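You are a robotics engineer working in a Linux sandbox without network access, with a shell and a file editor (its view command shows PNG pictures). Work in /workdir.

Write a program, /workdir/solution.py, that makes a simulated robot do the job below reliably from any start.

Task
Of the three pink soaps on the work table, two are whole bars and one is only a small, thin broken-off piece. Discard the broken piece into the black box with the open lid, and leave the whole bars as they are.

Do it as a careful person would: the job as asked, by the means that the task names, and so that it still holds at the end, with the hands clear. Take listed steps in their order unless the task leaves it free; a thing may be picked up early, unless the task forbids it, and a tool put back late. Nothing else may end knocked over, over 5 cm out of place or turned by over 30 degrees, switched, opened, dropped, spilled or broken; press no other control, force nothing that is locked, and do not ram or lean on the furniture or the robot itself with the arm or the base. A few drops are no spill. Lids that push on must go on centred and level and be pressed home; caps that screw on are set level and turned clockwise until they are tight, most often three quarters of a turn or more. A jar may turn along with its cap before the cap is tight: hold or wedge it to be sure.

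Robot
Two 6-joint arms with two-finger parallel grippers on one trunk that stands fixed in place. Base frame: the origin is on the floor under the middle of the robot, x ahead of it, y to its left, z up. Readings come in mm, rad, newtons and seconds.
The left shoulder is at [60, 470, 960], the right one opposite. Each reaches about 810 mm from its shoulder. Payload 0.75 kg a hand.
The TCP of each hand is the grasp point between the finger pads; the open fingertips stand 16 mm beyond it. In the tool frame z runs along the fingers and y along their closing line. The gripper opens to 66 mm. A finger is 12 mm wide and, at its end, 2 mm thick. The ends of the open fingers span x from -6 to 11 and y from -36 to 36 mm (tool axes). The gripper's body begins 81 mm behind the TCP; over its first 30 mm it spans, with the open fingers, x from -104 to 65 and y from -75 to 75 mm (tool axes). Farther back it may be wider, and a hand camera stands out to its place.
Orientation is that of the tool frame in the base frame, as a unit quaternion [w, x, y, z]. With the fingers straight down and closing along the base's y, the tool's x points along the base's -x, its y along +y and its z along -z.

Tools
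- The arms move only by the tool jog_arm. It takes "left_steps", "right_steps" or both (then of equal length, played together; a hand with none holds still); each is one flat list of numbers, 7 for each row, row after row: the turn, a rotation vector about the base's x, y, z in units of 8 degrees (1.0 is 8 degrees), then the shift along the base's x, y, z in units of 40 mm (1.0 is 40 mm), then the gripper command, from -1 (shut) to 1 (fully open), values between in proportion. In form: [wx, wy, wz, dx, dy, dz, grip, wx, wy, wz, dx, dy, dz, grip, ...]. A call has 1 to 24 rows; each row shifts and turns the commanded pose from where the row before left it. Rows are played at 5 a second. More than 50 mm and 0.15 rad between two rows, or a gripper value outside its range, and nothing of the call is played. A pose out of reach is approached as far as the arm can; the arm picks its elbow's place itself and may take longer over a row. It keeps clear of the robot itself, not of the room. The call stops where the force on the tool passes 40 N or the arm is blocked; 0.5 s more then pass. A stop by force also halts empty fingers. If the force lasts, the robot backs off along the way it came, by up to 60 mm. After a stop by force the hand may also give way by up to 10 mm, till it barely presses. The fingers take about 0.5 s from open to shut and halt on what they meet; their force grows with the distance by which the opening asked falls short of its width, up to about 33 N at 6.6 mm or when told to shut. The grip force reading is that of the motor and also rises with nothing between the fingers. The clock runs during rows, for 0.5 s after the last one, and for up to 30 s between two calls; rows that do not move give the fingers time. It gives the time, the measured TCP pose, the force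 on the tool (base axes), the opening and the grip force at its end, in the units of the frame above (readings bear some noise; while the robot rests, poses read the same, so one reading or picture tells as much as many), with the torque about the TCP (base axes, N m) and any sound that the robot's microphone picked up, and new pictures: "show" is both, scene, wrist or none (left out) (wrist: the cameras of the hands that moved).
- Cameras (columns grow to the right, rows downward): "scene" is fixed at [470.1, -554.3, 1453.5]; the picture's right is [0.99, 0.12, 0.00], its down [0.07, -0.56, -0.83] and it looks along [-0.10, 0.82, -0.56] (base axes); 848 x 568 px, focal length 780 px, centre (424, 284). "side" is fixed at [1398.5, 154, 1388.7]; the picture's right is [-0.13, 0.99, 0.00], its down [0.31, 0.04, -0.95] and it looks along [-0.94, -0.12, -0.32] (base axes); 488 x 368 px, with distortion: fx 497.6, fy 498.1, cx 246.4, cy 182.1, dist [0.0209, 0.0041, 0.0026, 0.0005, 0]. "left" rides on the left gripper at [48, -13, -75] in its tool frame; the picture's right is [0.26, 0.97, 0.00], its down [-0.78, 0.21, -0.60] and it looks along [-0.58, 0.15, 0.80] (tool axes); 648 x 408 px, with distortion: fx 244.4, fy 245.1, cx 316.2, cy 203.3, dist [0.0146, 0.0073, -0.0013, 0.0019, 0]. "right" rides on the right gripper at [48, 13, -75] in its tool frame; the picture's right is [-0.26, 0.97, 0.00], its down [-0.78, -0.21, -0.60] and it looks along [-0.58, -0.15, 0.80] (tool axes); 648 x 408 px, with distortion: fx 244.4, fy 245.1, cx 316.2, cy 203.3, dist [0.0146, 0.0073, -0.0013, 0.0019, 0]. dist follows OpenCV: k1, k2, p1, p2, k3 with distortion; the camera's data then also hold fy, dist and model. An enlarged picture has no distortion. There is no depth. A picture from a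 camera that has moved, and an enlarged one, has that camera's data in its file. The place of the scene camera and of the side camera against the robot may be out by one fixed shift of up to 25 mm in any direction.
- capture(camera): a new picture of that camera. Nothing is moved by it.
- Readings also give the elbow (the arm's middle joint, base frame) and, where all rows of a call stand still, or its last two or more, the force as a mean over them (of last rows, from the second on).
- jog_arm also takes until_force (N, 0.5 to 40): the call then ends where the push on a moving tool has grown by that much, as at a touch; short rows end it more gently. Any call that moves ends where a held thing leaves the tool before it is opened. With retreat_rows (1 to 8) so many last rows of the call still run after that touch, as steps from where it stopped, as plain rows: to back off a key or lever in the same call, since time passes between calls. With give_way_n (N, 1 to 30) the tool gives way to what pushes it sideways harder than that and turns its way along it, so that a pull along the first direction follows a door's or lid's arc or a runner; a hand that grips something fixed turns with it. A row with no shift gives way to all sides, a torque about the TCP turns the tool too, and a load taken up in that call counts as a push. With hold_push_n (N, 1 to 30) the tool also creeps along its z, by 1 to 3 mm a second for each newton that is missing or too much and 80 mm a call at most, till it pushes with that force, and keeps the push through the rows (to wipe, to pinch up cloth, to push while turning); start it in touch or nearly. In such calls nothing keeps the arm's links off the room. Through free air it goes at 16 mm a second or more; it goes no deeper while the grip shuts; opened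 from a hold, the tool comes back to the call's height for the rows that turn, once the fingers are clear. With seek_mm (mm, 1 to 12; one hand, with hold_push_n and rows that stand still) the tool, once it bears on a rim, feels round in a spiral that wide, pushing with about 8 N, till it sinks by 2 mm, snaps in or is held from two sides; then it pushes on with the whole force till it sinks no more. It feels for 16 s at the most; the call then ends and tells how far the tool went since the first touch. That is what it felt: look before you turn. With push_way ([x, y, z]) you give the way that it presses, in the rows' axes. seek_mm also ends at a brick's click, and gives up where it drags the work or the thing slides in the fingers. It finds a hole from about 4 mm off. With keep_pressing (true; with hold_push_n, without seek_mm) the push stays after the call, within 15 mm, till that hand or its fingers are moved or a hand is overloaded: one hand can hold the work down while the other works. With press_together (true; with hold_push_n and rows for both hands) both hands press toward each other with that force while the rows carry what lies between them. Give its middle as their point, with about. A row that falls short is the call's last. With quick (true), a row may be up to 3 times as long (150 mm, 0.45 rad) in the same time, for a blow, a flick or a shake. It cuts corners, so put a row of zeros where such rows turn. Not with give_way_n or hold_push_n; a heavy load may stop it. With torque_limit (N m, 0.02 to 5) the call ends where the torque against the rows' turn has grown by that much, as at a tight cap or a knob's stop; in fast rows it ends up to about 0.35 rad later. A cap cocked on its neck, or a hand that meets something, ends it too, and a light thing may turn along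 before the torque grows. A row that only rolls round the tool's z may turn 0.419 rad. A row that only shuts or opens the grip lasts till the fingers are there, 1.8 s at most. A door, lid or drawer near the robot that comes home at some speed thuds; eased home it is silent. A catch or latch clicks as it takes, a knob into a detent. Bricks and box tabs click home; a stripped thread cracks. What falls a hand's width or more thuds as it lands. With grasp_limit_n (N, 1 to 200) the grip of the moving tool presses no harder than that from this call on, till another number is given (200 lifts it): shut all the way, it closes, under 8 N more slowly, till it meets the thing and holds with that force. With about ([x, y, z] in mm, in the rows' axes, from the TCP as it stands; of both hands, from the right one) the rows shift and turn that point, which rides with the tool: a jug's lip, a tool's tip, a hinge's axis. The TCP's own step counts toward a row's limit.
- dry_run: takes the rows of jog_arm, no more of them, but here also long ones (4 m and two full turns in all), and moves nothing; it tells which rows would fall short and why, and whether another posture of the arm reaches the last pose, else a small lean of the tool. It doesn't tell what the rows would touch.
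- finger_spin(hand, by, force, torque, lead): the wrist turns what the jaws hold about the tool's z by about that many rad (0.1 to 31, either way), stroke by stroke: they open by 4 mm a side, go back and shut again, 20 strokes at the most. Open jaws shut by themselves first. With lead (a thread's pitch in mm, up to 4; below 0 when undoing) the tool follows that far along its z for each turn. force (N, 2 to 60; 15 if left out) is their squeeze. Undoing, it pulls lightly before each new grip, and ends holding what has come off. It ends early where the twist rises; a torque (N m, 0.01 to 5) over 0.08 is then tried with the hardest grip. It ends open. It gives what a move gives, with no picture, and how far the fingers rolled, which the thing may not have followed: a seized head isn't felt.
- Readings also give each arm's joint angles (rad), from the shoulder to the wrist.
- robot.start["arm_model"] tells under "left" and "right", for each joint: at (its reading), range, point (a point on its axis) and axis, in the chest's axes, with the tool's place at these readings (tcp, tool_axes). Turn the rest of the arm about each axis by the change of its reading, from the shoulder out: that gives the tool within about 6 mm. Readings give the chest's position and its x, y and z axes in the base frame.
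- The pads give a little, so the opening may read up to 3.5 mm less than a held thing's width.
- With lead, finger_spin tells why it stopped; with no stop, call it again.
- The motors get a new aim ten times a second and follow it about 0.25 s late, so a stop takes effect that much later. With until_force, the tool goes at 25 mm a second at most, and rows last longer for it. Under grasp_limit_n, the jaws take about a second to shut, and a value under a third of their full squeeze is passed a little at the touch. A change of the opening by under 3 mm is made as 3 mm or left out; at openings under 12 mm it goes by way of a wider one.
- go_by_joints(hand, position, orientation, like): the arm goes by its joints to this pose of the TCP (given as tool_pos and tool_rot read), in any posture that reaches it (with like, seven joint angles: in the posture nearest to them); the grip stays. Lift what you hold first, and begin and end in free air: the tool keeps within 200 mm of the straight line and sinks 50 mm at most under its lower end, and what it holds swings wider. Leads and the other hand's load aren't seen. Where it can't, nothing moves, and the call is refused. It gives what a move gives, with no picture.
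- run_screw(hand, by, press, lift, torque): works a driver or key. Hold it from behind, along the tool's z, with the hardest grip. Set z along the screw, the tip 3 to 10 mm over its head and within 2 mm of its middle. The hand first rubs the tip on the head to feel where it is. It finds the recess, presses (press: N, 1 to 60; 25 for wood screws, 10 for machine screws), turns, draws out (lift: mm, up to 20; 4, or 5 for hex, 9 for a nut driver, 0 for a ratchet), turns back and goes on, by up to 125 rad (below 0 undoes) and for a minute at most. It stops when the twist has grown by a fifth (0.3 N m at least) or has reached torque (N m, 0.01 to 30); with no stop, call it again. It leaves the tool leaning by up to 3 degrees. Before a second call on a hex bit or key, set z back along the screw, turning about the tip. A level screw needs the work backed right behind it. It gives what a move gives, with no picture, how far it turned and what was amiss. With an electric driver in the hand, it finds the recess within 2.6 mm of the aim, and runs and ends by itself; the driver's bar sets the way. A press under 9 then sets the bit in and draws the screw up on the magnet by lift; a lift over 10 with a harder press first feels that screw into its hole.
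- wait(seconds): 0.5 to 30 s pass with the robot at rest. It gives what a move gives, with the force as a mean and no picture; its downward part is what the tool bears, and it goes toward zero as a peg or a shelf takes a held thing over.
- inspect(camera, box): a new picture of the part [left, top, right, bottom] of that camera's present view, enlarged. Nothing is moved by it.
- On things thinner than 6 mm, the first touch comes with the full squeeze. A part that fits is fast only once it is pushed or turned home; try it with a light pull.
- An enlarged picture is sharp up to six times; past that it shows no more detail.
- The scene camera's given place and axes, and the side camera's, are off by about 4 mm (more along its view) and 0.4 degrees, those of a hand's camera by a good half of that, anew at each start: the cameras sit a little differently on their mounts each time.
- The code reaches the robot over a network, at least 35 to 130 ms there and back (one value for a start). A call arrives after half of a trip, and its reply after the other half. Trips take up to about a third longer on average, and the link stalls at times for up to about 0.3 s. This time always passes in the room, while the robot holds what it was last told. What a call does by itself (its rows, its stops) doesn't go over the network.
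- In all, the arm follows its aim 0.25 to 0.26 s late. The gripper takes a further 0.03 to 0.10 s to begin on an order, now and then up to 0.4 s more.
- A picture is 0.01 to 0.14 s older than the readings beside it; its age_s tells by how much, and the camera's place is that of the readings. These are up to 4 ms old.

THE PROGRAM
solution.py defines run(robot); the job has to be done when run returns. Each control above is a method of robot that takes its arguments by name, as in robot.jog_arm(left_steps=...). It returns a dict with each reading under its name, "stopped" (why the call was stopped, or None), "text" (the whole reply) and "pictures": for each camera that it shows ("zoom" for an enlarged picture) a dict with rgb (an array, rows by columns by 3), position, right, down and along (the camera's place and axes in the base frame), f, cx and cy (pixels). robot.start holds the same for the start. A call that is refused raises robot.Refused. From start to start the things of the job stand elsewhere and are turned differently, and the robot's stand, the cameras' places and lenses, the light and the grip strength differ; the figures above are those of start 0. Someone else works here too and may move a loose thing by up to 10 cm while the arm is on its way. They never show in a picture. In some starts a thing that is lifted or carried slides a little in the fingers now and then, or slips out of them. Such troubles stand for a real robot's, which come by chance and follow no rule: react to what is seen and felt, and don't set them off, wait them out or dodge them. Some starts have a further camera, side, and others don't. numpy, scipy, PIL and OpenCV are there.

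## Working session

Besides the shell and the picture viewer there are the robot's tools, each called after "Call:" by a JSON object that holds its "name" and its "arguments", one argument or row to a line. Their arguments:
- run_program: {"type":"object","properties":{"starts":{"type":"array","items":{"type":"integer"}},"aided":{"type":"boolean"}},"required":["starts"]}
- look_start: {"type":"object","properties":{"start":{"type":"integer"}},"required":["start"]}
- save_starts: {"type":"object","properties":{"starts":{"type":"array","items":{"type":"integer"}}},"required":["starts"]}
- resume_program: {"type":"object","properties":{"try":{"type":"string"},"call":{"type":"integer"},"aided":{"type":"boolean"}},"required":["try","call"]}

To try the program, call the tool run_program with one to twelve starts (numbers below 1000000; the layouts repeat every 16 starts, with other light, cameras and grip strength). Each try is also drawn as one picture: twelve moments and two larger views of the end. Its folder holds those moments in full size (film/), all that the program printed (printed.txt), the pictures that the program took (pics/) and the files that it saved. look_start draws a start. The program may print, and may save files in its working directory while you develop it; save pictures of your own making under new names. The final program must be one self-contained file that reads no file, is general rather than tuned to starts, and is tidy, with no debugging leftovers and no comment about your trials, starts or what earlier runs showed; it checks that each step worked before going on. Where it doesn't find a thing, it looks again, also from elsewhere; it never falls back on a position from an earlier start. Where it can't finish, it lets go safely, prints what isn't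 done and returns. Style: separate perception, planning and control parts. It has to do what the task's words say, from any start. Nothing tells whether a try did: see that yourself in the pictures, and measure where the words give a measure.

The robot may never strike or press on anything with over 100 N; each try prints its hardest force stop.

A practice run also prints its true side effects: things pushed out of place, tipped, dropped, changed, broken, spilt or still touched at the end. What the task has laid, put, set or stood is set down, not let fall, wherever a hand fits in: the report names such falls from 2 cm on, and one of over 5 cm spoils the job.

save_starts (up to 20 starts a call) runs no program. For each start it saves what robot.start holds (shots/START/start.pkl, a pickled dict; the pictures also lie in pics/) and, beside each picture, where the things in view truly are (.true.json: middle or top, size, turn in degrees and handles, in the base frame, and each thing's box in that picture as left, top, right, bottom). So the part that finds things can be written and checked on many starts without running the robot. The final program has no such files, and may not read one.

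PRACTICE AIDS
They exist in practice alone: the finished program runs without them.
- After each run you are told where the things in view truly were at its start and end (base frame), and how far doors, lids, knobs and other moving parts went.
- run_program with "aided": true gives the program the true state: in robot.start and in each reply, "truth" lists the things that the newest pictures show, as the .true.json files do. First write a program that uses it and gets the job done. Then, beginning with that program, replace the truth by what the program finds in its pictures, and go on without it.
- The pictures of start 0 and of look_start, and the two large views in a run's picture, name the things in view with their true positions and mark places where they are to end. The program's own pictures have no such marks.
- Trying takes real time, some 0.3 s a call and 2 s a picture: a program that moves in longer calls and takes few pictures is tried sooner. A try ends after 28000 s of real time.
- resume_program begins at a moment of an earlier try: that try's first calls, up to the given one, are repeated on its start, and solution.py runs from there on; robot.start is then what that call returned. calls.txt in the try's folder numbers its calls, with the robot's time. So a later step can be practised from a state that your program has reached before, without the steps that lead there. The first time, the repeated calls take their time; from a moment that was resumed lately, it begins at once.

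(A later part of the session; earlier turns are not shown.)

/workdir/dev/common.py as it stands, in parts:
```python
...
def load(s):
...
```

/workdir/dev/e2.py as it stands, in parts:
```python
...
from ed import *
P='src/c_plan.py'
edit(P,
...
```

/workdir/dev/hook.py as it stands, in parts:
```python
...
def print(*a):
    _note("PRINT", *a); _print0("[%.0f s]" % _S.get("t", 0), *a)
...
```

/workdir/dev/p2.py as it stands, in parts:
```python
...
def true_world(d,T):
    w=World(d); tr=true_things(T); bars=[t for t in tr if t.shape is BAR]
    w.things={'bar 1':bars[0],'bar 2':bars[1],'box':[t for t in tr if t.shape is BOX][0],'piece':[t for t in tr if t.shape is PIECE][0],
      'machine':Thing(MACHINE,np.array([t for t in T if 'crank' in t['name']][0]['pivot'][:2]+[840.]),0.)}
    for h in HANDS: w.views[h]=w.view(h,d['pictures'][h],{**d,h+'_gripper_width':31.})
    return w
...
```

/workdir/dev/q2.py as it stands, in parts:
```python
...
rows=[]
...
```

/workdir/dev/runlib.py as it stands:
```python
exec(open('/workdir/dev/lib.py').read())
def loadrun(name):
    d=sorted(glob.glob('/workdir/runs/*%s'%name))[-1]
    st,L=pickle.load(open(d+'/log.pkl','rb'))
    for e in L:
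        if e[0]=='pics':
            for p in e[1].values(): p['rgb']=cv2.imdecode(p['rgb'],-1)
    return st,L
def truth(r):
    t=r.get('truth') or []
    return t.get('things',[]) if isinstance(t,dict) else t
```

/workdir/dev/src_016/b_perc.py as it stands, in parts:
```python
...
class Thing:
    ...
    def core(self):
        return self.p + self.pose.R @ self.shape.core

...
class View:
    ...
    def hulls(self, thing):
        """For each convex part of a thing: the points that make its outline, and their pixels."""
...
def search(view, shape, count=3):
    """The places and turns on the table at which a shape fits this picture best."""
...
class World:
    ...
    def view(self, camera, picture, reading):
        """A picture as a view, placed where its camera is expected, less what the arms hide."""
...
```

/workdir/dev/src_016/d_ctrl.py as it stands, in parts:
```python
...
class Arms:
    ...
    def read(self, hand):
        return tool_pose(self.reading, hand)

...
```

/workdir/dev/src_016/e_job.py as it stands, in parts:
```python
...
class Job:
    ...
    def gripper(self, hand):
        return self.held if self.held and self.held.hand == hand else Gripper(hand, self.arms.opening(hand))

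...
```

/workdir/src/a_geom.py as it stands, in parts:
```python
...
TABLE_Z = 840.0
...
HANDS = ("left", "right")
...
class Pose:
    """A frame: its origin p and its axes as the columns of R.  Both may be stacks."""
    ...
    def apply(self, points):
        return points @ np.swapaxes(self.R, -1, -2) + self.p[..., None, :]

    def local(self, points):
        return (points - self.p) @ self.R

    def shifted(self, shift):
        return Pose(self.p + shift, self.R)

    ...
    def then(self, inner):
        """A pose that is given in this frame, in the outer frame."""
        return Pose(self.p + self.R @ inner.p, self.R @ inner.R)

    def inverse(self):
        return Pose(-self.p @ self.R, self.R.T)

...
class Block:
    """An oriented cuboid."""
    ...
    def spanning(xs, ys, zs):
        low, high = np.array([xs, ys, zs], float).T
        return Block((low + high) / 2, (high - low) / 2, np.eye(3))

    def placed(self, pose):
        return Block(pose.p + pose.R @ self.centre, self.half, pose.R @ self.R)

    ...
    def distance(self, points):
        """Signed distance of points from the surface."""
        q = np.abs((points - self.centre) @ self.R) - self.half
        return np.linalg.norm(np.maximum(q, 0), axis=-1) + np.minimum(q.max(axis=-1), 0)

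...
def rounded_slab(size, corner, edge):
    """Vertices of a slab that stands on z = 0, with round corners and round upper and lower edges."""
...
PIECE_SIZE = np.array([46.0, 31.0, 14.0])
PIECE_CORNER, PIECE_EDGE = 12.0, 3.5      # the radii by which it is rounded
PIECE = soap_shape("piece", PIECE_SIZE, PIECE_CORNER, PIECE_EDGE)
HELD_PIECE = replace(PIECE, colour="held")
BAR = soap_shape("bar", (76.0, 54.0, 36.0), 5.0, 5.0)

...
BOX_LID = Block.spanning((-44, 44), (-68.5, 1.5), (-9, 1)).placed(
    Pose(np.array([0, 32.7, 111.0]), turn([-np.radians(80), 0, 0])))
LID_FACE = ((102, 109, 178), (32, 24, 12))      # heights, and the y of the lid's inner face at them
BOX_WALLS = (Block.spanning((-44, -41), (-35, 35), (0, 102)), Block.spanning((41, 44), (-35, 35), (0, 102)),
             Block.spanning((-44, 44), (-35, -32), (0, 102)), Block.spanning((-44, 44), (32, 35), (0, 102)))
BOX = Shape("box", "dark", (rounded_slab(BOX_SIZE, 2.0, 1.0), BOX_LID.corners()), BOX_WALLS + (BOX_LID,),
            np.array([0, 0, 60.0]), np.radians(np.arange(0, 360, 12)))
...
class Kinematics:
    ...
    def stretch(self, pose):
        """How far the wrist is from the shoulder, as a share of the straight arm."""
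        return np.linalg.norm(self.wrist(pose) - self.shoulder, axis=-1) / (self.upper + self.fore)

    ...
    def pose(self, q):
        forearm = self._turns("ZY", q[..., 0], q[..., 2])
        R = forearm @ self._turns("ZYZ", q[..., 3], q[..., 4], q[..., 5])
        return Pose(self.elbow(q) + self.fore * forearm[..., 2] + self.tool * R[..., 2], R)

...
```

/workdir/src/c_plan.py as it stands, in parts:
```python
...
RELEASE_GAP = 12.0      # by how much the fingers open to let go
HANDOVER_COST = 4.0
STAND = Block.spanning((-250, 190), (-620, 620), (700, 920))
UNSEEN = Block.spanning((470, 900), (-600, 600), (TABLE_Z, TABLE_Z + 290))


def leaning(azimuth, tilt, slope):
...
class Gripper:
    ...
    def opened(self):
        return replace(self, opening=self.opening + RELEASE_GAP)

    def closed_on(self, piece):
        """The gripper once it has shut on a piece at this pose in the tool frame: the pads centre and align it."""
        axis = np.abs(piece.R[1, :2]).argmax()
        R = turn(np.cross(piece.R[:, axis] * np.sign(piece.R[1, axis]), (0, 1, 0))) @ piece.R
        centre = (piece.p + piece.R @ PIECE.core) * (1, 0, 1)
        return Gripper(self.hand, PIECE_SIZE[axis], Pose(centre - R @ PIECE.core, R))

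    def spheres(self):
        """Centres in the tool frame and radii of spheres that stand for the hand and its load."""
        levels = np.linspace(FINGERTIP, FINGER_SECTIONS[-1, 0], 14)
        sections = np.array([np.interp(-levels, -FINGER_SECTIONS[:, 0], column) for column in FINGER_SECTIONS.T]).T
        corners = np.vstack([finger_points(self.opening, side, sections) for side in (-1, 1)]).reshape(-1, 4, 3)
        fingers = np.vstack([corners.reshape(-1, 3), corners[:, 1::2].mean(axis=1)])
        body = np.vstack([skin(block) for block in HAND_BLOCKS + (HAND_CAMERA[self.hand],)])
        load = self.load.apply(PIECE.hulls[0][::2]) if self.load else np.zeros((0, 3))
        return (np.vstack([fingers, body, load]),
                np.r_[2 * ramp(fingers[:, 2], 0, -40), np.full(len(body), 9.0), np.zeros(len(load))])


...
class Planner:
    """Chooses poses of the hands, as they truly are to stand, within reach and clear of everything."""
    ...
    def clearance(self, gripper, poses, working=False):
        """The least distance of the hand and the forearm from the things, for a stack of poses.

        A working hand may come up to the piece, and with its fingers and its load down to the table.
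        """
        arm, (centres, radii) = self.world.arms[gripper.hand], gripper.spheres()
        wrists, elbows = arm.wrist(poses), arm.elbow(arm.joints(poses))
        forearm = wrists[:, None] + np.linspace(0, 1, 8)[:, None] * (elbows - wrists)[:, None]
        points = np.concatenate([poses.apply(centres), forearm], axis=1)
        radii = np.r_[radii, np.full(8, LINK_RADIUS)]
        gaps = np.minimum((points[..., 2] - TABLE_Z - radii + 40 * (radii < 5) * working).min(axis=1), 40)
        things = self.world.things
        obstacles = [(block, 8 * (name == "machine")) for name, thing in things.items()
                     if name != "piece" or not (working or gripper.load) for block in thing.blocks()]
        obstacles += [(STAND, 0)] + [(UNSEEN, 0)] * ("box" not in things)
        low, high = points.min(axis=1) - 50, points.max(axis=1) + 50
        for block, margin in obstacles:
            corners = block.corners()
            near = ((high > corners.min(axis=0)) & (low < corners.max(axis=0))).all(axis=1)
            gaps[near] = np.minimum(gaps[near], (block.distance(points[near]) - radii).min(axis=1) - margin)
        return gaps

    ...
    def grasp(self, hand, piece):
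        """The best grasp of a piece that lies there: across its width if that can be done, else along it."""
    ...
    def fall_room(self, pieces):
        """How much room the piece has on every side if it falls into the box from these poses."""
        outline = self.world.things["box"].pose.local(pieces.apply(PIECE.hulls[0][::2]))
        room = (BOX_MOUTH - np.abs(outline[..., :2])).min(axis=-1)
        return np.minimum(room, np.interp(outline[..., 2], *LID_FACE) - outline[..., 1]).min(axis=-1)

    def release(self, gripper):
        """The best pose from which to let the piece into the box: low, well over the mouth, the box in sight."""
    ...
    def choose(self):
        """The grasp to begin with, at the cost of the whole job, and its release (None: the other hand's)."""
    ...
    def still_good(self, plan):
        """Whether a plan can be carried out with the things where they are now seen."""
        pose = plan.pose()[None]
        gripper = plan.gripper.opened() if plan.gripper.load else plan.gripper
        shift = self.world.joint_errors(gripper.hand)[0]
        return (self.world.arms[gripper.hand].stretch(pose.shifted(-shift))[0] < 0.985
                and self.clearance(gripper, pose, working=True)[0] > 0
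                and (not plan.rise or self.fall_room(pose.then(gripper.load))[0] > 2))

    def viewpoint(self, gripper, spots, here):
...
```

```bash
cd /workdir && cat dev/acc.py; ls runs/*/log.pkl | wc -l; ls -d runs/* | sed 's/_start.*//' | uniq -c; for d in runs/*; do [ -f $d/log.pkl ] && echo -n "$(basename $d) "; done; echo; cat dev/p2.py | head -60
```

```text
exec(open('/workdir/dev/runlib.py').read())
for name in sys.argv[1:]:
  st,L=loadrun(name); k=0; r=st; print('==',name)
  for e in L:
    if e[0]=='pics': k+=1; r=e[2]
    if e[0]!='obs': continue
    T=truth(r); tb=[t for t in T if t['name']=='cotton pad box']; tp=[t for t in T if t['name']=='soap end']
    est=e[2]; line='%2d t=%3.0f'%(k,r['time_s'])
    ref=[]
    for n,(p,y) in est.items():
        c=[np.array(t['centre'][:2]+[840.]) for t in T if t['name']=={'box':'cotton pad box'}.get(n,'soap bar' if 'bar' in n else '')]
        if c:
            d=min((p-x for x in c),key=np.linalg.norm)
            if np.linalg.norm(d)<40: ref.append((n,d))
    if not ref: continue
    common=dict(ref).get('box',ref[0][1])
    line+=' box/common %s'%common
    if tb and 'box' in est: line+=' byaw %.1f'%((np.degrees(est['box'][1])-tb[0]['yaw']+180)%360-180)
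    if tp:
        c=np.array(tp[0]['centre'])
        if e[6]:
            P=Pose(*e[7][e[6][0]]).then(Pose(*e[6][1:])); pc=P.apply(PIECE.core[None])[0]
            line+=' HELD err %s tilt est %.0f true %s'%(pc-c-common,np.degrees(np.arccos(abs(P.R[2,2]))),tp[0]['tilt'])
            if tb: line+=' true in box frame %s'%Thing(BOX,np.array(tb[0]['centre'][:2]+[840.]),np.radians(tb[0]['yaw'])).pose.local(c)
        elif 'piece' in est: line+=' piece err %s true %s %s'%(est['piece'][0]+[0,0,7]-c-common,c,tp[0]['tilt'])
        else: line+=' no piece; true %s'%c
    print(line)
65
      1 runs/002
      1 runs/003
      3 runs/004
      1 runs/005
      1 runs/006
      2 runs/007
      6 runs/008
      8 runs/010
      8 runs/011
     12 runs/012
      8 runs/013
     12 runs/014
     12 runs/015
     12 runs/016
      2 runs/017
     12 runs/018
     12 runs/019
002_start0 003_start0 004_start0 004_start12 004_start5 005_start12 006_start7 007_start0 007_start13 008_start1 008_start2 008_start3 008_start4 008_start5 008_start6 010_start10 010_start11 010_start12 010_start14 010_start15 010_start2 010_start8 010_start9 011_start11 011_start16 011_start17 011_start18 011_start19 011_start20 011_start21 011_start8 012_start22 012_start23 012_start24 012_start25 012_start26 012_start27 012_start28 012_start29 012_start30 012_start31 012_start32 012_start33 013_start34 013_start35 013_start36 013_start37 013_start38 013_start39 013_start40 013_start41 014_start19 014_start23 014_start42 014_start43 014_start44 014_start45 014_start46 014_start47 014_start48 014_start49 014_start50 014_start51 017_start67284 017_start96743 
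exec(open('/workdir/dev/lib.py').read())
import time
def true_world(d,T):
    w=World(d); tr=true_things(T); bars=[t for t in tr if t.shape is BAR]
    w.things={'bar 1':bars[0],'bar 2':bars[1],'box':[t for t in tr if t.shape is BOX][0],'piece':[t for t in tr if t.shape is PIECE][0],
      'machine':Thing(MACHINE,np.array([t for t in T if 'crank' in t['name']][0]['pivot'][:2]+[840.]),0.)}
    for h in HANDS: w.views[h]=w.view(h,d['pictures'][h],{**d,h+'_gripper_width':31.})
    return w
if __name__=='__main__':
  rng=np.random.default_rng(int(sys.argv[2]))
  for s in eval(sys.argv[1]):
    d,T=load(s); w=true_world(d,T); P=Planner(w); p0=w.things['piece'].p.copy()
    rel={h:P.release(Gripper(h,51.).closed_on(Pose(np.array([0,0,18.]),leaning(0.,0.,0.)))).cost for h in HANDS}
    print(s,'box',w.things['box'].p[:2],'release',{h:round(c,1) for h,c in rel.items()})
    n=0
    while n<12:
        a=rng.uniform(0,6.28); p=p0+rng.uniform(40,100)*np.array([np.cos(a),np.sin(a),0]); pc=Thing(PIECE,p,rng.uniform(0,3.14))
        pts=pc.pose.apply(PIECE.hulls[0])
        gap=min(b.distance(pts).min() for k,t in w.things.items() if k!='piece' for b in t.blocks())
        if gap<8 or p[0]<w.things['bar 1'].p[0]-55: continue
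        n+=1; w.things['piece']=pc
        g={h:P.grasp(h,pc).cost for h in HANDS}
        if min(g.values())>6: print('    ',p[:2],'yaw %.0f gap %.0f'%(np.degrees(pc.yaw),gap),{h:round(c,1) for h,c in g.items()},flush=True)
```

```bash
cd /workdir && cat > dev/acc2.py <<'EOF'
# error of the held piece against the box at the last look before it is let go, from aided logs
exec(open('/workdir/dev/runlib.py').read())
import os,re
for d in sorted(glob.glob('/workdir/runs/01[1-7]*')):
    if not os.path.exists(d+'/log.pkl'): continue
    st,L=pickle.load(open(d+'/log.pkl','rb')); r=st; rows=[]; tb=None; k=0
    notes=open(d+'/notes.txt').read().splitlines()
    for e in L:
        if e[0]=='pics': r=e[2]; k+=1
        if e[0]!='obs': continue
        T=truth(r); tb=[t for t in T if t['name']=='cotton pad box'] or tb; tp=[t for t in T if t['name']=='soap end']
        if not(e[6] and tb and tp and 'box' in e[2]): continue
        B=Thing(BOX,np.array(tb[0]['centre'][:2]+[840.]),np.radians(tb[0]['yaw'])); E=Thing(BOX,*e[2]['box'])
        tool=Pose(*e[7][e[6][0]]); P=tool.then(Pose(*e[6][1:])); est=E.pose.local(P.apply(PIECE.core[None])[0]); tr=B.pose.local(np.array(tp[0]['centre']))
        if np.abs(tr[:2]).max()<30 and tr[2]<240:
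            n=[l for l in notes if ' look %d '%k in l]; m=re.search(r'bx:(\S+)',n[0]) if n else None
            rows.append('%s %s true %s err(true-est) %s tilt tool %.0f piece %.0f/%s cam %s sight %s doubt %s'%(os.path.basename(d),e[6][0][0],tr,tr-est,np.degrees(np.arccos(-tool.R[2,2])),np.degrees(np.arccos(abs(P.R[2,2]))),tp[0]['tilt'],'up' if tool.R[2,0]>0 else 'dn',m and m[1],n and n[0].split('doubt')[-1]))
    if rows: print(rows[-1],flush=True)
EOF
python dev/acc2.py
```

```text
011_start11 r true [  0.8  -4.2 109. ] err(true-est) [ 0.1  1.4 -2.2] tilt tool 39 piece 76/77 cam up sight 0.10/0.24 doubt  0.6
011_start16 l true [ -2.   -4.6 204. ] err(true-est) [ 2.  -0.7 -0.1] tilt tool 80 piece 90/86 cam up sight 0.18/0.32 doubt  3.5
011_start17 l true [ -1.4  -5.9 194. ] err(true-est) [-0.6 -2.8 -6.7] tilt tool 76 piece 73/107 cam up sight 0.20/0.12 doubt  3.2
011_start18 l true [ -0.8  -2.7 113. ] err(true-est) [-1.1  4.8 -0.3] tilt tool 48 piece 63/67 cam dn sight 0.36/0.20 doubt  0.6
011_start19 l true [-16.6  -8.  208. ] err(true-est) [ 0.4 -0.1 -0.2] tilt tool 86 piece 87/87 cam up sight 0.46/0.20 doubt  4.4
011_start20 l true [-16.4  -9.9 121. ] err(true-est) [1.8 2.1 0.5] tilt tool 69 piece 86/94 cam up sight 0.44/0.23 doubt  1.3
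011_start21 r true [ 12.6 -12.9 192. ] err(true-est) [ 0.6 -5.  -3.2] tilt tool 61 piece 81/80 cam up sight 0.37/0.17 doubt  3.9
011_start8 l true [ -7.7 -12.3 129. ] err(true-est) [-3.6 -0.8  0.9] tilt tool 87 piece 81/82 cam dn sight 0.44/0.07 doubt  2.6
012_start22 l true [ 10.9  -5.1 203. ] err(true-est) [ 1.8  0.9 -2.7] tilt tool 81 piece 68/69 cam up sight 0.57/0.10 doubt  3.4
012_start23 r true [  3.3  -5.4 107. ] err(true-est) [-0.5  1.3 -4.1] tilt tool 40 piece 85/77 cam up sight 0.37/0.24 doubt  0.6
012_start24 l true [-16.9 -12.6 126. ] err(true-est) [1.3 1.1 1.3] tilt tool 88 piece 87/87 cam dn sight 0.60/0.14 doubt  1.5
012_start25 l true [ -5.8  -7.  121. ] err(true-est) [-0.9  4.1 -2.1] tilt tool 67 piece 70/70 cam up sight 0.54/0.30 doubt  0.8
012_start26 r true [ -4.6  -6.6 192. ] err(true-est) [-1.2 -1.3 -0.1] tilt tool 46 piece 64/65 cam up sight 0.63/0.12 doubt  2.6
012_start27 r true [  1.3  -6.9 108. ] err(true-est) [-1.3 -0.4 -3.1] tilt tool 36 piece 79/79 cam up sight 0.53/0.18 doubt  0.7
012_start28 l true [ -7.   -1.2 201. ] err(true-est) [-1.2  0.2  0.4] tilt tool 76 piece 82/98 cam up sight 0.32/0.29 doubt  3.3
012_start29 l true [ 12.4  -9.3 196. ] err(true-est) [-1.7 -2.8 -2. ] tilt tool 58 piece 90/89 cam up sight 0.53/0.02 doubt  3.5
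012_start30 l true [ -2.8  -5.8 125. ] err(true-est) [0.6 3.7 0.9] tilt tool 75 piece 79/82 cam dn sight 0.37/0.24 doubt  0.6
012_start31 l true [ -8.6  -7.1 204. ] err(true-est) [ 1.6 -1.8 -0.9] tilt tool 78 piece 78/103 cam up sight 0.41/0.19 doubt  3.0
012_start32 r true [-10.   -7.6 124. ] err(true-est) [-0.7  2.6  0.5] tilt tool 68 piece 70/113 cam up sight 0.31/0.32 doubt  0.7
012_start33 l true [-10.   -5.5 202. ] err(true-est) [ 1.6 -1.7 -1.5] tilt tool 76 piece 74/108 cam up sight 0.52/0.31 doubt  2.5
013_start34 l true [  0.2  -6.7 112. ] err(true-est) [ 1.5  3.3 -1.5] tilt tool 46 piece 64/64 cam up sight 0.33/0.35 doubt  0.6
013_start35 l true [ -6.   -2.4 196. ] err(true-est) [3.2 6.3 0.1] tilt tool 39 piece 51/50 cam up sight 0.76/-0.21 doubt  2.5
013_start37 r true [ -2.1  -9.8 195. ] err(true-est) [-0.8 -2.9 -4.1] tilt tool 66 piece 53/52 cam up sight 0.40/0.18 doubt  3.1
013_start38 r true [ -8.2 -10.5 125. ] err(true-est) [1.3 1.8 0.6] tilt tool 76 piece 72/76 cam dn sight 0.52/0.23 doubt  1.4
013_start39 r true [  2.8  -7.6 120. ] err(true-est) [1.7 1.8 0.8] tilt tool 44 piece 60/59 cam dn sight 0.37/0.25 doubt  0.7
013_start40 l true [-16.1  -9.1 127. ] err(true-est) [1.9 1.5 1.5] tilt tool 85 piece 82/97 cam dn sight 0.35/0.17 doubt  1.4
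014_start19 l true [-12.5  -8.  207. ] err(true-est) [-1.3 -0.1  1.1] tilt tool 75 piece 89/90 cam up sight 0.44/0.18 doubt  3.0
014_start23 r true [  0.2  -1.  106. ] err(true-est) [ 0.2  2.3 -4.1] tilt tool 43 piece 83/76 cam up sight 0.38/0.25 doubt  0.5
014_start42 l true [  9.7 -10.5 121. ] err(true-est) [-4.4  2.8 -2.6] tilt tool 84 piece 86/94 cam up sight 0.55/0.16 doubt  1.8
014_start43 r true [ -5.6  -4.7 108. ] err(true-est) [-1.3 -0.  -3. ] tilt tool 37 piece 77/75 cam up sight 0.44/0.15 doubt  0.7
014_start44 r true [ -7.7  -9.3 123. ] err(true-est) [ 6.3  3.7 -0.3] tilt tool 72 piece 77/103 cam dn sight 0.44/0.14 doubt  0.9
014_start45 l true [  6.3  -5.8 204. ] err(true-est) [1.7 0.  1.7] tilt tool 71 piece 77/80 cam up sight 0.53/0.09 doubt  4.0
014_start46 l true [-12.3  -9.  125. ] err(true-est) [1.2 0.3 1.1] tilt tool 67 piece 72/75 cam up sight 0.46/0.25 doubt  1.0
014_start47 l true [  2.1  -8.3 210. ] err(true-est) [-2.6 -2.7 -1.1] tilt tool 91 piece 62/68 cam up sight 0.24/0.10 doubt  3.0
014_start48 r true [-10.   -7.6 119. ] err(true-est) [-0.7  2.3  0.5] tilt tool 65 piece 73/110 cam up sight 0.36/0.31 doubt  0.7
014_start49 l true [ -2.7  -6.4 195. ] err(true-est) [-1.1 -2.1 -3. ] tilt tool 73 piece 77/104 cam up sight 0.24/0.28 doubt  2.5
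014_start50 l true [  2.  -8. 121.] err(true-est) [-2.4  1.8  1.5] tilt tool 56 piece 71/74 cam dn sight 0.34/0.21 doubt  0.7
014_start51 l true [ -4.   -7.2 207. ] err(true-est) [1.7 0.8 0. ] tilt tool 86 piece 86/87 cam up sight 0.56/0.22 doubt  3.6
017_start67284 l true [-15.  -12.3 125. ] err(true-est) [ 2.2 -1.1  1.3] tilt tool 92 piece 70/70 cam dn sight 0.29/0.15 doubt  1.7
017_start96743 r true [ -4.3  -4.  110. ] err(true-est) [-1.2  2.5 -2.6] tilt tool 42 piece 77/76 cam up sight 0.59/0.27 doubt  0.5
```

```bash
cd /workdir && cp -r src dev/src_019 && cat > dev/r1.py <<'EOF'
# release plans on the true layouts: true clearances with a dense model
src=open('/workdir/dev/p2.py').read().split("if __name__")[0]; exec(src)
def dense(g):
    c,r=replace(g,load=None).spheres()
    return c,r
def report(P,rel):
    w=P.world; B=w.things['box']; g=rel.gripper
    way=Pose(np.array([rel.pose(b).p for b in np.arange(0,71,3.)]),np.tile(rel.pose().R,(24,1,1)))
    load=B.pose.local(way.then(g.load).apply(PIECE.hulls[0]))
    c,r=dense(g.opened()); hand=B.pose.local(way.apply(c))
    lid=(BOX_LID.distance(load).min(),(BOX_LID.distance(hand)-r).min())
    wall=(min(b.distance(load).min() for b in BOX_WALLS),min((b.distance(hand)-r).min() for b in BOX_WALLS))
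    o=load[0]; room=(o[:,1].min()+32,(np.interp(o[:,2],*LID_FACE)-o[:,1]).min(),(41-np.abs(o[:,0])).min())
    T=rel.pose()
    return '%s cost %5.1f tilt %3.0f cam %s piece %s lid %2.0f/%2.0f wall %2.0f/%2.0f room front %2.0f lid %2.0f side %2.0f stretch %.2f'%(g.hand[0],rel.cost,np.degrees(np.arccos(-T.R[2,2])),'up' if T.R[2,0]>0 else 'dn',np.round(o.mean(0)).astype(int),*lid,*wall,*room,w.arms[g.hand].stretch(T))
if __name__=='__main__':
  for s in eval(sys.argv[1]):
    d,T=load(s); w=true_world(d,T); P=Planner(w)
    for h in HANDS: w.views[h]=w.view(h,d['pictures'][h],d)
    t0=time.time(); g,rel=P.choose()
    print('%2d byaw %4.0f total %5.1f gtilt %3.0f'%(s,np.degrees(w.things['box'].yaw),g.cost,np.degrees(np.arccos(-g.pose().R[2,2]))),report(P,rel) if rel else 'RELAY','%.0fs'%(time.time()-t0),flush=True)
EOF
python dev/r1.py "range(16)"
```

```text
 0 byaw   24 total   4.0 gtilt  44 r cost   1.6 tilt  67 cam up piece [-10 -11 123] lid 16/13 wall 14/13 room front  4 lid 16 side  9 stretch 0.91 6s
 1 byaw   23 total   5.2 gtilt  33 l cost   4.4 tilt  74 cam up piece [  0  -4 200] lid 12/14 wall 78/88 room front 15 lid  4 side 25 stretch 0.93 7s
 2 byaw -118 total   1.4 gtilt  15 l cost   1.1 tilt  57 cam up piece [  8 -10 121] lid 14/18 wall  8/14 room front  9 lid 15 side 17 stretch 0.79 8s
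 3 byaw   15 total   4.6 gtilt   3 l cost   4.6 tilt  85 cam up piece [-12  -8 206] lid 12/14 wall 84/59 room front  9 lid  4 side 15 stretch 0.73 5s
 4 byaw  -74 total   3.6 gtilt  25 l cost   3.1 tilt  92 cam dn piece [-18 -10 125] lid 11/11 wall  8/11 room front  5 lid 11 side  5 stretch 0.93 6s
 5 byaw  155 total   4.0 gtilt  22 r cost   3.6 tilt  62 cam up piece [  7  -9 196] lid  8/15 wall 74/87 room front 14 lid 11 side 18 stretch 0.88 6s
 6 byaw   25 total   3.9 gtilt   1 l cost   3.9 tilt  72 cam up piece [ -8  -6 202] lid  8/15 wall 82/90 room front 14 lid  6 side 17 stretch 0.85 6s
 7 byaw  -13 total   1.6 gtilt  34 r cost   0.7 tilt  42 cam up piece [  3  -8 112] lid 16/23 wall  7/14 room front 13 lid 17 side 23 stretch 0.88 6s
 8 byaw  -42 total   2.0 gtilt   0 l cost   2.0 tilt  89 cam dn piece [-18 -14 129] lid 18/14 wall 10/14 room front  4 lid 19 side  8 stretch 0.89 7s
 9 byaw -134 total   1.4 gtilt   1 l cost   1.4 tilt  71 cam up piece [ -6 -10 123] lid 14/15 wall  8/14 room front  7 lid 14 side 18 stretch 0.83 9s
10 byaw  125 total   4.4 gtilt  18 r cost   3.4 tilt  50 cam up piece [  5  -7 193] lid  8/14 wall 79/85 room front 13 lid  7 side 13 stretch 0.81 7s
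11 byaw  -56 total   2.6 gtilt  43 r cost   0.7 tilt  38 cam up piece [  1  -7 113] lid 16/19 wall 10/14 room front 14 lid 16 side 24 stretch 0.80 8s
12 byaw   35 total   4.6 gtilt  22 l cost   4.0 tilt  72 cam up piece [-16  -6 200] lid  9/14 wall 77/85 room front 13 lid  5 side  9 stretch 0.90 7s
13 byaw  112 total   4.5 gtilt  31 l cost   3.6 tilt  60 cam up piece [  9  -7 194] lid  7/14 wall 72/87 room front 13 lid  8 side 16 stretch 0.88 7s
14 byaw -103 total   1.6 gtilt   9 l cost   1.5 tilt  80 cam dn piece [ -6 -11 128] lid 14/18 wall 10/15 room front  6 lid 15 side 18 stretch 0.89 8s
15 byaw   40 total   5.7 gtilt  25 l cost   4.6 tilt  75 cam up piece [  2  -4 201] lid 10/14 wall 80/83 room front 16 lid  4 side 22 stretch 0.93 6s
```

```bash
cd /workdir && python - <<'EOF'
import re
def sub(f,a,b):
    s=open(f).read(); assert s.count(a)==1,(f,a,s.count(a)); open(f,'w').write(s.replace(a,b))
sub('src/a_geom.py','''HELD_PIECE = replace(PIECE, colour="held")
''','''PIECE_BOUNDS = rounded_slab(PIECE_SIZE, PIECE_CORNER, 0.0)      # fewer vertices, which enclose it
HELD_PIECE = replace(PIECE, colour="held")
''')
sub('src/c_plan.py','self.load.apply(PIECE.hulls[0][::2])','self.load.apply(PIECE_BOUNDS)')
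sub('src/c_plan.py','pieces.apply(PIECE.hulls[0][::2])','pieces.apply(PIECE_BOUNDS)')
EOF
python dev/r1.py "range(16)"
```

```text
 0 byaw   24 total   4.9 gtilt   5 l cost   4.2 tilt  81 cam up piece [ -3 -10 207] lid 21/15 wall 91/73 room front 14 lid 13 side 15 stretch 0.90 5s
 1 byaw   23 total   5.8 gtilt  33 l cost   4.9 tilt  68 cam up piece [-11 -10 199] lid 14/15 wall 76/91 room front 11 lid 11 side 14 stretch 0.94 5s
 2 byaw -118 total   1.7 gtilt  15 l cost   1.4 tilt  67 cam up piece [  0  -7 124] lid 14/16 wall 12/16 room front 14 lid 15 side 24 stretch 0.75 6s
 3 byaw   15 total   5.2 gtilt   3 l cost   5.2 tilt  75 cam up piece [-10 -10 207] lid 15/19 wall 84/94 room front  6 lid  6 side 20 stretch 0.88 4s
 4 byaw  -74 total   5.3 gtilt  25 RELAY 4s
 5 byaw  155 total   4.2 gtilt  22 r cost   3.8 tilt  66 cam up piece [  8 -10 198] lid 11/15 wall 76/89 room front 14 lid 15 side 17 stretch 0.88 5s
 6 byaw   25 total   4.2 gtilt   1 l cost   4.2 tilt  82 cam up piece [  6 -10 207] lid 15/14 wall 85/70 room front 12 lid 13 side 19 stretch 0.84 5s
 7 byaw  -13 total   1.8 gtilt  34 r cost   0.9 tilt  54 cam up piece [ -3  -4 114] lid 15/19 wall 12/14 room front 20 lid 16 side 22 stretch 0.86 5s
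 8 byaw  -42 total   3.1 gtilt  40 r cost   1.6 tilt  67 cam up piece [ -4  -5 121] lid 15/16 wall 17/14 room front 14 lid 15 side 20 stretch 0.92 5s
 9 byaw -134 total   1.6 gtilt   1 l cost   1.6 tilt  83 cam dn piece [  4  -8 130] lid 15/18 wall 14/14 room front 13 lid 15 side 21 stretch 0.79 6s
10 byaw  125 total   5.0 gtilt  18 r cost   4.0 tilt  55 cam up piece [  6 -10 199] lid 16/21 wall 84/90 room front 11 lid 11 side 12 stretch 0.80 5s
11 byaw  -56 total   2.8 gtilt  43 r cost   0.9 tilt  44 cam up piece [ -7  -6 114] lid 15/17 wall 12/14 room front 16 lid 16 side 18 stretch 0.77 6s
12 byaw   35 total   4.8 gtilt  22 l cost   4.2 tilt  72 cam up piece [ -8 -10 202] lid 14/15 wall 79/88 room front 13 lid 13 side 17 stretch 0.91 5s
13 byaw  112 total   5.3 gtilt  31 l cost   4.4 tilt  61 cam up piece [ 13 -10 204] lid 15/26 wall 81/96 room front 11 lid 11 side 12 stretch 0.89 5s
14 byaw -103 total   2.2 gtilt   9 l cost   2.1 tilt  87 cam dn piece [ -6  -9 131] lid 14/18 wall 14/13 room front 11 lid 14 side 19 stretch 0.90 6s
15 byaw   40 total   6.3 gtilt  25 l cost   5.2 tilt  68 cam up piece [  3 -10 201] lid 13/18 wall 78/93 room front 13 lid 13 side 22 stretch 0.95 4s
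```

```bash
cd /workdir && python - <<'EOF'
def sub(f,a,b):
    s=open(f).read(); assert s.count(a)==1,(f,a,s.count(a)); open(f,'w').write(s.replace(a,b))
sub('src/c_plan.py','''UNSEEN = Block.spanning((470, 900), (-600, 600), (TABLE_Z, TABLE_Z + 290))
''','''UNSEEN = Block.spanning((470, 900), (-600, 600), (TABLE_Z, TABLE_Z + 290))
HEADROOM = Block.spanning((-44, 44), (12, 22), (170, 190))      # over the lid, where a hand sees its height poorly
''')
sub('src/c_plan.py','''        obstacles += [(STAND, 0)] + [(UNSEEN, 0)] * ("box" not in things)
''','''        obstacles += [(STAND, 0), (HEADROOM.placed(things["box"].pose) if "box" in things else UNSEEN, 0)]
''')
EOF
python dev/r1.py "range(16)"
```

```text
 0 byaw   24 total   5.3 gtilt   5 l cost   4.6 tilt  82 cam up piece [ -2  -9 218] lid 31/25 wall 103/71 room front 15 lid 14 side 16 stretch 0.90 5s
 1 byaw   23 total   6.0 gtilt  33 RELAY 6s
 2 byaw -118 total   1.7 gtilt  15 l cost   1.5 tilt  69 cam up piece [ 12  -8 128] lid 15/18 wall 14/20 room front 13 lid 16 side 13 stretch 0.74 7s
 3 byaw   15 total   5.7 gtilt   3 l cost   5.6 tilt  83 cam up piece [-15 -10 220] lid 24/26 wall 96/85 room front  6 lid  6 side 17 stretch 0.87 4s
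 4 byaw  -74 total   5.3 gtilt  25 RELAY 5s
 5 byaw  155 total   4.7 gtilt  22 r cost   4.2 tilt  66 cam up piece [ 10 -11 212] lid 21/28 wall 88/102 room front 14 lid 15 side 15 stretch 0.88 5s
 6 byaw   25 total   4.6 gtilt   1 l cost   4.6 tilt  84 cam up piece [ -4 -10 220] lid 26/25 wall 98/67 room front 13 lid 12 side 22 stretch 0.84 6s
 7 byaw  -13 total   1.8 gtilt  34 r cost   0.9 tilt  54 cam up piece [ -3  -4 114] lid 15/19 wall 12/14 room front 20 lid 16 side 22 stretch 0.86 5s
 8 byaw  -42 total   3.1 gtilt  40 r cost   1.6 tilt  67 cam up piece [ -4  -5 121] lid 15/16 wall 17/14 room front 14 lid 15 side 20 stretch 0.92 6s
 9 byaw -134 total   1.6 gtilt   1 l cost   1.6 tilt  84 cam dn piece [ -2  -8 130] lid 15/18 wall 14/14 room front 14 lid 16 side 23 stretch 0.79 6s
10 byaw  125 total   5.5 gtilt  18 r cost   4.5 tilt  56 cam up piece [  7 -10 213] lid 26/34 wall 98/105 room front 11 lid 11 side 11 stretch 0.80 5s
11 byaw  -56 total   2.8 gtilt  43 r cost   0.9 tilt  44 cam up piece [ -7  -6 114] lid 15/17 wall 12/14 room front 16 lid 16 side 18 stretch 0.77 6s
12 byaw   35 total   5.3 gtilt  22 l cost   4.7 tilt  72 cam up piece [-11 -10 212] lid 21/26 wall 89/92 room front 13 lid 13 side 14 stretch 0.91 5s
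13 byaw  112 total   5.7 gtilt  31 l cost   4.8 tilt  63 cam up piece [ 14 -10 214] lid 22/34 wall 91/106 room front 11 lid 11 side 11 stretch 0.90 6s
14 byaw -103 total   2.2 gtilt   9 l cost   2.1 tilt  87 cam dn piece [ -6  -9 131] lid 14/18 wall 14/13 room front 11 lid 14 side 19 stretch 0.90 6s
15 byaw   40 total   6.9 gtilt  25 l cost   5.7 tilt  68 cam up piece [ -6 -10 210] lid 20/27 wall 87/100 room front 14 lid 13 side 19 stretch 0.95 4s
```

```bash
cd /workdir && cat > dev/r2.py <<'EOF'
src=open('/workdir/dev/r1.py').read().rsplit("if __name__",1)[0]; exec(src)
for s in eval(sys.argv[1]):
    d,T=load(s); w=true_world(d,T); P=Planner(w)
    for h in HANDS: w.views[h]=w.view(h,d['pictures'][h],d)
    print(s,'box',w.things['box'].p[:2],'yaw %.0f'%np.degrees(w.things['box'].yaw),'piece',w.things['piece'].p[:2])
    for h in HANDS:
        g=P.grasp(h,w.things['piece']); held=g.gripper.closed_on(g.tool.inverse())
        for k in range(3):
            rel=P.release(held)
            print('    grasp %6.1f open %.0f tilt %3.0f |'%(g.cost,g.gripper.opening,np.degrees(np.arccos(-g.pose().R[2,2]))),report(P,rel),flush=True)
EOF
python dev/r2.py "(1,3,4,15,13,10)"
```

```text
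1 box [523. -99.] yaw 23 piece [504.   0.]
    grasp    0.9 open 51 tilt  31 | l cost   5.4 tilt  70 cam up piece [ -8 -10 211] lid 22/25 wall 88/96 room front 11 lid 11 side 17 stretch 0.94
    grasp    0.9 open 51 tilt  31 | l cost   5.5 tilt  70 cam up piece [ -6 -10 212] lid 23/26 wall 89/97 room front 11 lid 11 side 20 stretch 0.94
    grasp    0.9 open 51 tilt  31 | l cost   5.5 tilt  69 cam up piece [ -3 -10 211] lid 22/27 wall 89/98 room front 12 lid 11 side 23 stretch 0.95
    grasp   18.6 open 58 tilt  44 | r cost   1.2 tilt  51 cam up piece [ -1  -6 123] lid 14/15 wall 18/14 room front 14 lid 15 side 17 stretch 0.89
    grasp   18.6 open 58 tilt  44 | r cost   1.2 tilt  50 cam up piece [ -1  -6 122] lid 15/16 wall 18/14 room front 14 lid 15 side 17 stretch 0.89
    grasp   18.6 open 58 tilt  44 | r cost   1.2 tilt  51 cam up piece [  2  -7 122] lid 15/16 wall 17/14 room front 13 lid 16 side 16 stretch 0.89
3 box [618. 159.] yaw 15 piece [408. 116.]
    grasp    0.0 open 51 tilt   0 | l cost   5.7 tilt  73 cam up piece [-12 -10 221] lid 25/33 wall 97/104 room front  6 lid  6 side 17 stretch 0.89
    grasp    0.0 open 51 tilt   0 | l cost   5.6 tilt  73 cam up piece [-18 -10 219] lid 24/32 wall 96/108 room front  6 lid  6 side 11 stretch 0.89
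    grasp    0.0 open 51 tilt   0 | l cost   5.6 tilt  79 cam up piece [-13 -10 219] lid 24/28 wall 96/91 room front  6 lid  6 side 17 stretch 0.88
    grasp    2.1 open 66 tilt  43 | r cost 20456.1 tilt  84 cam up piece [-16  -3 104] lid  6/-1 wall  3/-1 room front  6 lid  7 side  6 stretch 1.01
    grasp    2.1 open 66 tilt  43 | r cost 20457.1 tilt  84 cam up piece [-15  -4 107] lid  6/-1 wall  5/-1 room front  6 lid  7 side  6 stretch 1.01
    grasp    2.1 open 66 tilt  43 | r cost 20456.9 tilt  84 cam up piece [-15  -4 108] lid  6/-0 wall  6/-1 room front  6 lid  6 side  6 stretch 1.01
4 box [605. -91.] yaw -74 piece [559. 101.]
    grasp    0.6 open 51 tilt  25 | l cost   4.7 tilt  69 cam up piece [-15  -7 121] lid 13/ 8 wall 11/ 9 room front 10 lid 13 side 10 stretch 0.96
    grasp    0.6 open 51 tilt  25 | l cost   4.6 tilt  68 cam up piece [-15  -8 121] lid 13/ 9 wall 10/10 room front  9 lid 14 side 11 stretch 0.96
    grasp    0.6 open 51 tilt  25 | l cost   4.7 tilt  69 cam up piece [-17  -9 123] lid 14/ 9 wall 11/11 room front  9 lid 14 side  9 stretch 0.96
    grasp   11.1 open 66 tilt  52 | r cost   0.8 tilt  45 cam up piece [  0  -5 116] lid 18/19 wall 19/14 room front 18 lid 19 side 17 stretch 0.88
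    grasp   11.1 open 66 tilt  52 | r cost   0.8 tilt  46 cam up piece [ -1  -7 116] lid 20/21 wall 18/14 room front 16 lid 20 side 17 stretch 0.87
    grasp   11.1 open 66 tilt  52 | r cost   0.8 tilt  44 cam up piece [  0  -6 116] lid 19/20 wall 17/14 room front 16 lid 20 side 18 stretch 0.88
15 box [549. -84.] yaw 40 piece [531.  64.]
    grasp    1.2 open 51 tilt  24 | l cost   7.0 tilt  69 cam dn piece [  9 -10 210] lid 20/27 wall 87/88 room front 13 lid 14 side 16 stretch 0.95
    grasp    1.2 open 51 tilt  24 | l cost   7.0 tilt  69 cam dn piece [-11 -10 212] lid 21/29 wall 89/89 room front 13 lid 13 side 15 stretch 0.95
    grasp    1.2 open 51 tilt  24 | l cost   7.0 tilt  68 cam dn piece [-11  -9 211] lid 20/28 wall 88/91 room front 14 lid 13 side 14 stretch 0.95
    grasp    6.9 open 58 tilt  48 | r cost   3.9 tilt  65 cam up piece [ -9  -6 122] lid 12/ 9 wall 16/ 9 room front  9 lid 12 side 10 stretch 0.94
    grasp    6.9 open 58 tilt  48 | r cost   3.9 tilt  54 cam up piece [ -2  -7 121] lid 13/ 9 wall 15/ 9 room front  9 lid 13 side 16 stretch 0.93
    grasp    6.9 open 58 tilt  48 | r cost   3.8 tilt  53 cam up piece [ -7  -6 123] lid 12/ 9 wall 17/ 9 room front 10 lid 13 side 11 stretch 0.93
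13 box [525.  34.] yaw 112 piece [424.  28.]
    grasp    0.9 open 51 tilt  29 | l cost   4.7 tilt  65 cam up piece [ 13 -10 214] lid 22/33 wall 90/104 room front 11 lid 11 side 11 stretch 0.89
    grasp    0.9 open 51 tilt  29 | l cost   4.7 tilt  66 cam up piece [ 13 -10 215] lid 23/33 wall 92/101 room front 11 lid 11 side 11 stretch 0.90
    grasp    0.9 open 51 tilt  29 | l cost   4.7 tilt  66 cam up piece [ 13 -10 214] lid 22/32 wall 91/101 room front 11 lid 11 side 12 stretch 0.89
    grasp    1.9 open 66 tilt  20 | r cost   5.1 tilt  85 cam up piece [  1 -10 221] lid 34/25 wall 106/68 room front 10 lid 10 side 17 stretch 0.86
    grasp    1.9 open 66 tilt  20 | r cost   5.1 tilt  87 cam up piece [ -5 -10 222] lid 35/24 wall 107/63 room front 11 lid 11 side 13 stretch 0.86
    grasp    1.9 open 66 tilt  20 | r cost   5.1 tilt  87 cam up piece [ -6 -10 222] lid 35/24 wall 107/63 room front 11 lid 11 side 12 stretch 0.85
10 box [528. -94.] yaw 125 piece [368.  43.]
    grasp    0.0 open 51 tilt   4 | l cost   6.0 tilt  90 cam up piece [ 18 -10 222] lid 27/25 wall 99/73 room front  6 lid  6 side 14 stretch 0.85
    grasp    0.0 open 51 tilt   4 | l cost   6.1 tilt  86 cam up piece [ 12 -10 221] lid 25/26 wall 97/72 room front  6 lid  6 side 20 stretch 0.89
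    grasp    0.0 open 51 tilt   4 | l cost   6.1 tilt  91 cam up piece [ 18 -10 222] lid 27/24 wall 99/71 room front  6 lid  6 side 14 stretch 0.85
    grasp    1.1 open 66 tilt  19 | r cost   4.4 tilt  55 cam up piece [  4 -10 213] lid 26/33 wall 97/103 room front 11 lid 11 side 14 stretch 0.80
    grasp    1.1 open 66 tilt  19 | r cost   4.4 tilt  56 cam up piece [ -4 -10 212] lid 26/33 wall 97/103 room front 12 lid 12 side 14 stretch 0.80
    grasp    1.1 open 66 tilt  19 | r cost   4.4 tilt  55 cam up piece [  1 -10 212] lid 25/32 wall 96/102 room front 11 lid 11 side 17 stretch 0.80
```

```bash
cd /workdir && python - <<'EOF'
def sub(f,a,b):
    s=open(f).read(); assert s.count(a)==1,(f,a,s.count(a)); open(f,'w').write(s.replace(a,b))
sub('src/c_plan.py','HANDOVER_COST = 4.0','HANDOVER_COST = 5.0')
sub('src/c_plan.py','''        return (self.world.arms[gripper.hand].stretch(pose.shifted(-shift))[0] < 0.985
                and self.clearance(gripper, pose, working=True)[0] > 0
                and (not plan.rise or self.fall_room(pose.then(gripper.load))[0] > 2))
''','''        room = self.clearance(gripper, pose, working=True)[0]
        if plan.rise:
            room = min(room, self.fall_room(pose.then(gripper.load))[0]) - 3
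        return room > 0 and self.world.arms[gripper.hand].stretch(pose.shifted(-shift))[0] < 0.985
''')
EOF
sed -n 292,312p src/b_perc.py; python dev/r1.py "range(16)"; sh dev/build.sh dev
```

```text
            if len(points) < 8:
                continue
            pixels, depth = view.project(points)
            miss = ((edges - pixels) * normals).sum(axis=1)
            weights = 0.15 / (1 + (miss / max(0.8, 0.35 * view.pixels_for(reach, thing.core))) ** 2)
            slope = normals * view.focal / depth[:, None]
            slope = np.c_[slope, -(slope * (pixels - view.middle) / view.focal).sum(axis=1)] @ view.frame.R.T
            J = np.c_[-slope, -np.cross(points - view.mount.p - view.offset.shift, slope),
                      slope, np.cross(points - thing.p, slope)[:, 2]]
            columns = np.r_[6 * i + np.arange(6), first_thing + 4 * j + np.arange(4)]
            normal[np.ix_(columns, columns)] += J.T @ (J * weights[:, None])
            rhs[columns] += J.T @ (weights * miss)
        step = np.linalg.solve(normal, rhs)
        moved = moved + step
        for view, change in zip(views, step[:first_thing].reshape(-1, 6)):
            view.place(view.offset.plus(change))
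        for thing, change in zip(things, step[first_thing:].reshape(-1, 4)):
            thing.p, thing.yaw = thing.p + change[:3], thing.yaw + change[3]
    return np.linalg.inv(normal), moved


 0 byaw   24 total   5.3 gtilt   5 l cost   4.6 tilt  82 cam up piece [ -2  -9 218] lid 31/25 wall 103/71 room front 15 lid 14 side 16 stretch 0.90 5s
 1 byaw   23 total   6.3 gtilt  33 l cost   5.4 tilt  70 cam up piece [-10 -10 210] lid 22/26 wall 87/98 room front 11 lid 11 side 15 stretch 0.94 6s
 2 byaw -118 total   1.7 gtilt  15 l cost   1.5 tilt  69 cam up piece [ 12  -8 128] lid 15/18 wall 14/20 room front 13 lid 16 side 13 stretch 0.74 7s
 3 byaw   15 total   5.7 gtilt   3 l cost   5.6 tilt  83 cam up piece [-15 -10 220] lid 24/26 wall 96/85 room front  6 lid  6 side 17 stretch 0.87 4s
 4 byaw  -74 total   5.6 gtilt  25 l cost   5.1 tilt  73 cam up piece [-12  -7 119] lid 14/ 8 wall 10/ 8 room front  9 lid 14 side 14 stretch 0.95 5s
 5 byaw  155 total   4.7 gtilt  22 r cost   4.2 tilt  66 cam up piece [ 10 -11 212] lid 21/28 wall 88/102 room front 14 lid 15 side 15 stretch 0.88 6s
 6 byaw   25 total   4.6 gtilt   1 l cost   4.6 tilt  84 cam up piece [ -4 -10 220] lid 26/25 wall 98/67 room front 13 lid 12 side 22 stretch 0.84 6s
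 7 byaw  -13 total   1.8 gtilt  34 r cost   0.9 tilt  54 cam up piece [ -3  -4 114] lid 15/19 wall 12/14 room front 20 lid 16 side 22 stretch 0.86 6s
 8 byaw  -42 total   3.1 gtilt  40 r cost   1.6 tilt  67 cam up piece [ -4  -5 121] lid 15/16 wall 17/14 room front 14 lid 15 side 20 stretch 0.92 6s
 9 byaw -134 total   1.6 gtilt   1 l cost   1.6 tilt  84 cam dn piece [ -2  -8 130] lid 15/18 wall 14/14 room front 14 lid 16 side 23 stretch 0.79 7s
10 byaw  125 total   5.5 gtilt  18 r cost   4.5 tilt  56 cam up piece [  7 -10 213] lid 26/34 wall 98/105 room front 11 lid 11 side 11 stretch 0.80 6s
11 byaw  -56 total   2.8 gtilt  43 r cost   0.9 tilt  44 cam up piece [ -7  -6 114] lid 15/17 wall 12/14 room front 16 lid 16 side 18 stretch 0.77 6s
12 byaw   35 total   5.3 gtilt  22 l cost   4.7 tilt  72 cam up piece [-11 -10 212] lid 21/26 wall 89/92 room front 13 lid 13 side 14 stretch 0.91 6s
13 byaw  112 total   5.7 gtilt  31 l cost   4.8 tilt  63 cam up piece [ 14 -10 214] lid 22/34 wall 91/106 room front 11 lid 11 side 11 stretch 0.90 6s
14 byaw -103 total   2.2 gtilt   9 l cost   2.1 tilt  87 cam dn piece [ -6  -9 131] lid 14/18 wall 14/13 room front 11 lid 14 side 19 stretch 0.90 7s
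15 byaw   40 total   6.9 gtilt  25 l cost   5.7 tilt  68 cam up piece [ -6 -10 210] lid 20/27 wall 87/100 room front 14 lid 13 side 19 stretch 0.95 5s
1643 /workdir/solution.py
```

```bash
cd /workdir && diff -r dev/src_019 src; wc -l solution.py; tail -5 solution.py; ls runs | tail -3
```

```text
diff -r dev/src_019/a_geom.py src/a_geom.py
155a156
> PIECE_BOUNDS = rounded_slab(PIECE_SIZE, PIECE_CORNER, 0.0)      # fewer vertices, which enclose it
diff -r dev/src_019/c_plan.py src/c_plan.py
11c11
< HANDOVER_COST = 4.0
---
> HANDOVER_COST = 5.0
13a14
> HEADROOM = Block.spanning((-44, 44), (12, 22), (170, 190))      # over the lid, where a hand sees its height poorly
56c57
<         load = self.load.apply(PIECE.hulls[0][::2]) if self.load else np.zeros((0, 3))
---
>         load = self.load.apply(PIECE_BOUNDS) if self.load else np.zeros((0, 3))
136c137
<         obstacles += [(STAND, 0)] + [(UNSEEN, 0)] * ("box" not in things)
---
>         obstacles += [(STAND, 0), (HEADROOM.placed(things["box"].pose) if "box" in things else UNSEEN, 0)]
204c205
<         outline = self.world.things["box"].pose.local(pieces.apply(PIECE.hulls[0][::2]))
---
>         outline = self.world.things["box"].pose.local(pieces.apply(PIECE_BOUNDS))
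265,267c266,269
<         return (self.world.arms[gripper.hand].stretch(pose.shifted(-shift))[0] < 0.985
<                 and self.clearance(gripper, pose, working=True)[0] > 0
<                 and (not plan.rise or self.fall_room(pose.then(gripper.load))[0] > 2))
---
>         room = self.clearance(gripper, pose, working=True)[0]
>         if plan.rise:
>             room = min(room, self.fall_room(pose.then(gripper.load))[0]) - 3
>         return room > 0 and self.world.arms[gripper.hand].stretch(pose.shifted(-shift))[0] < 0.985
1643 solution.py
    except Exception:
        print(_tb.format_exc()[-900:])
    finally:
        _pickle.dump((robot.start, _LOG), open("log.pkl", "wb"))
        open("notes.txt", "w").write("\n".join(_NOTES) + "\n")
019_start604418
019_start731145
019_start888884
```

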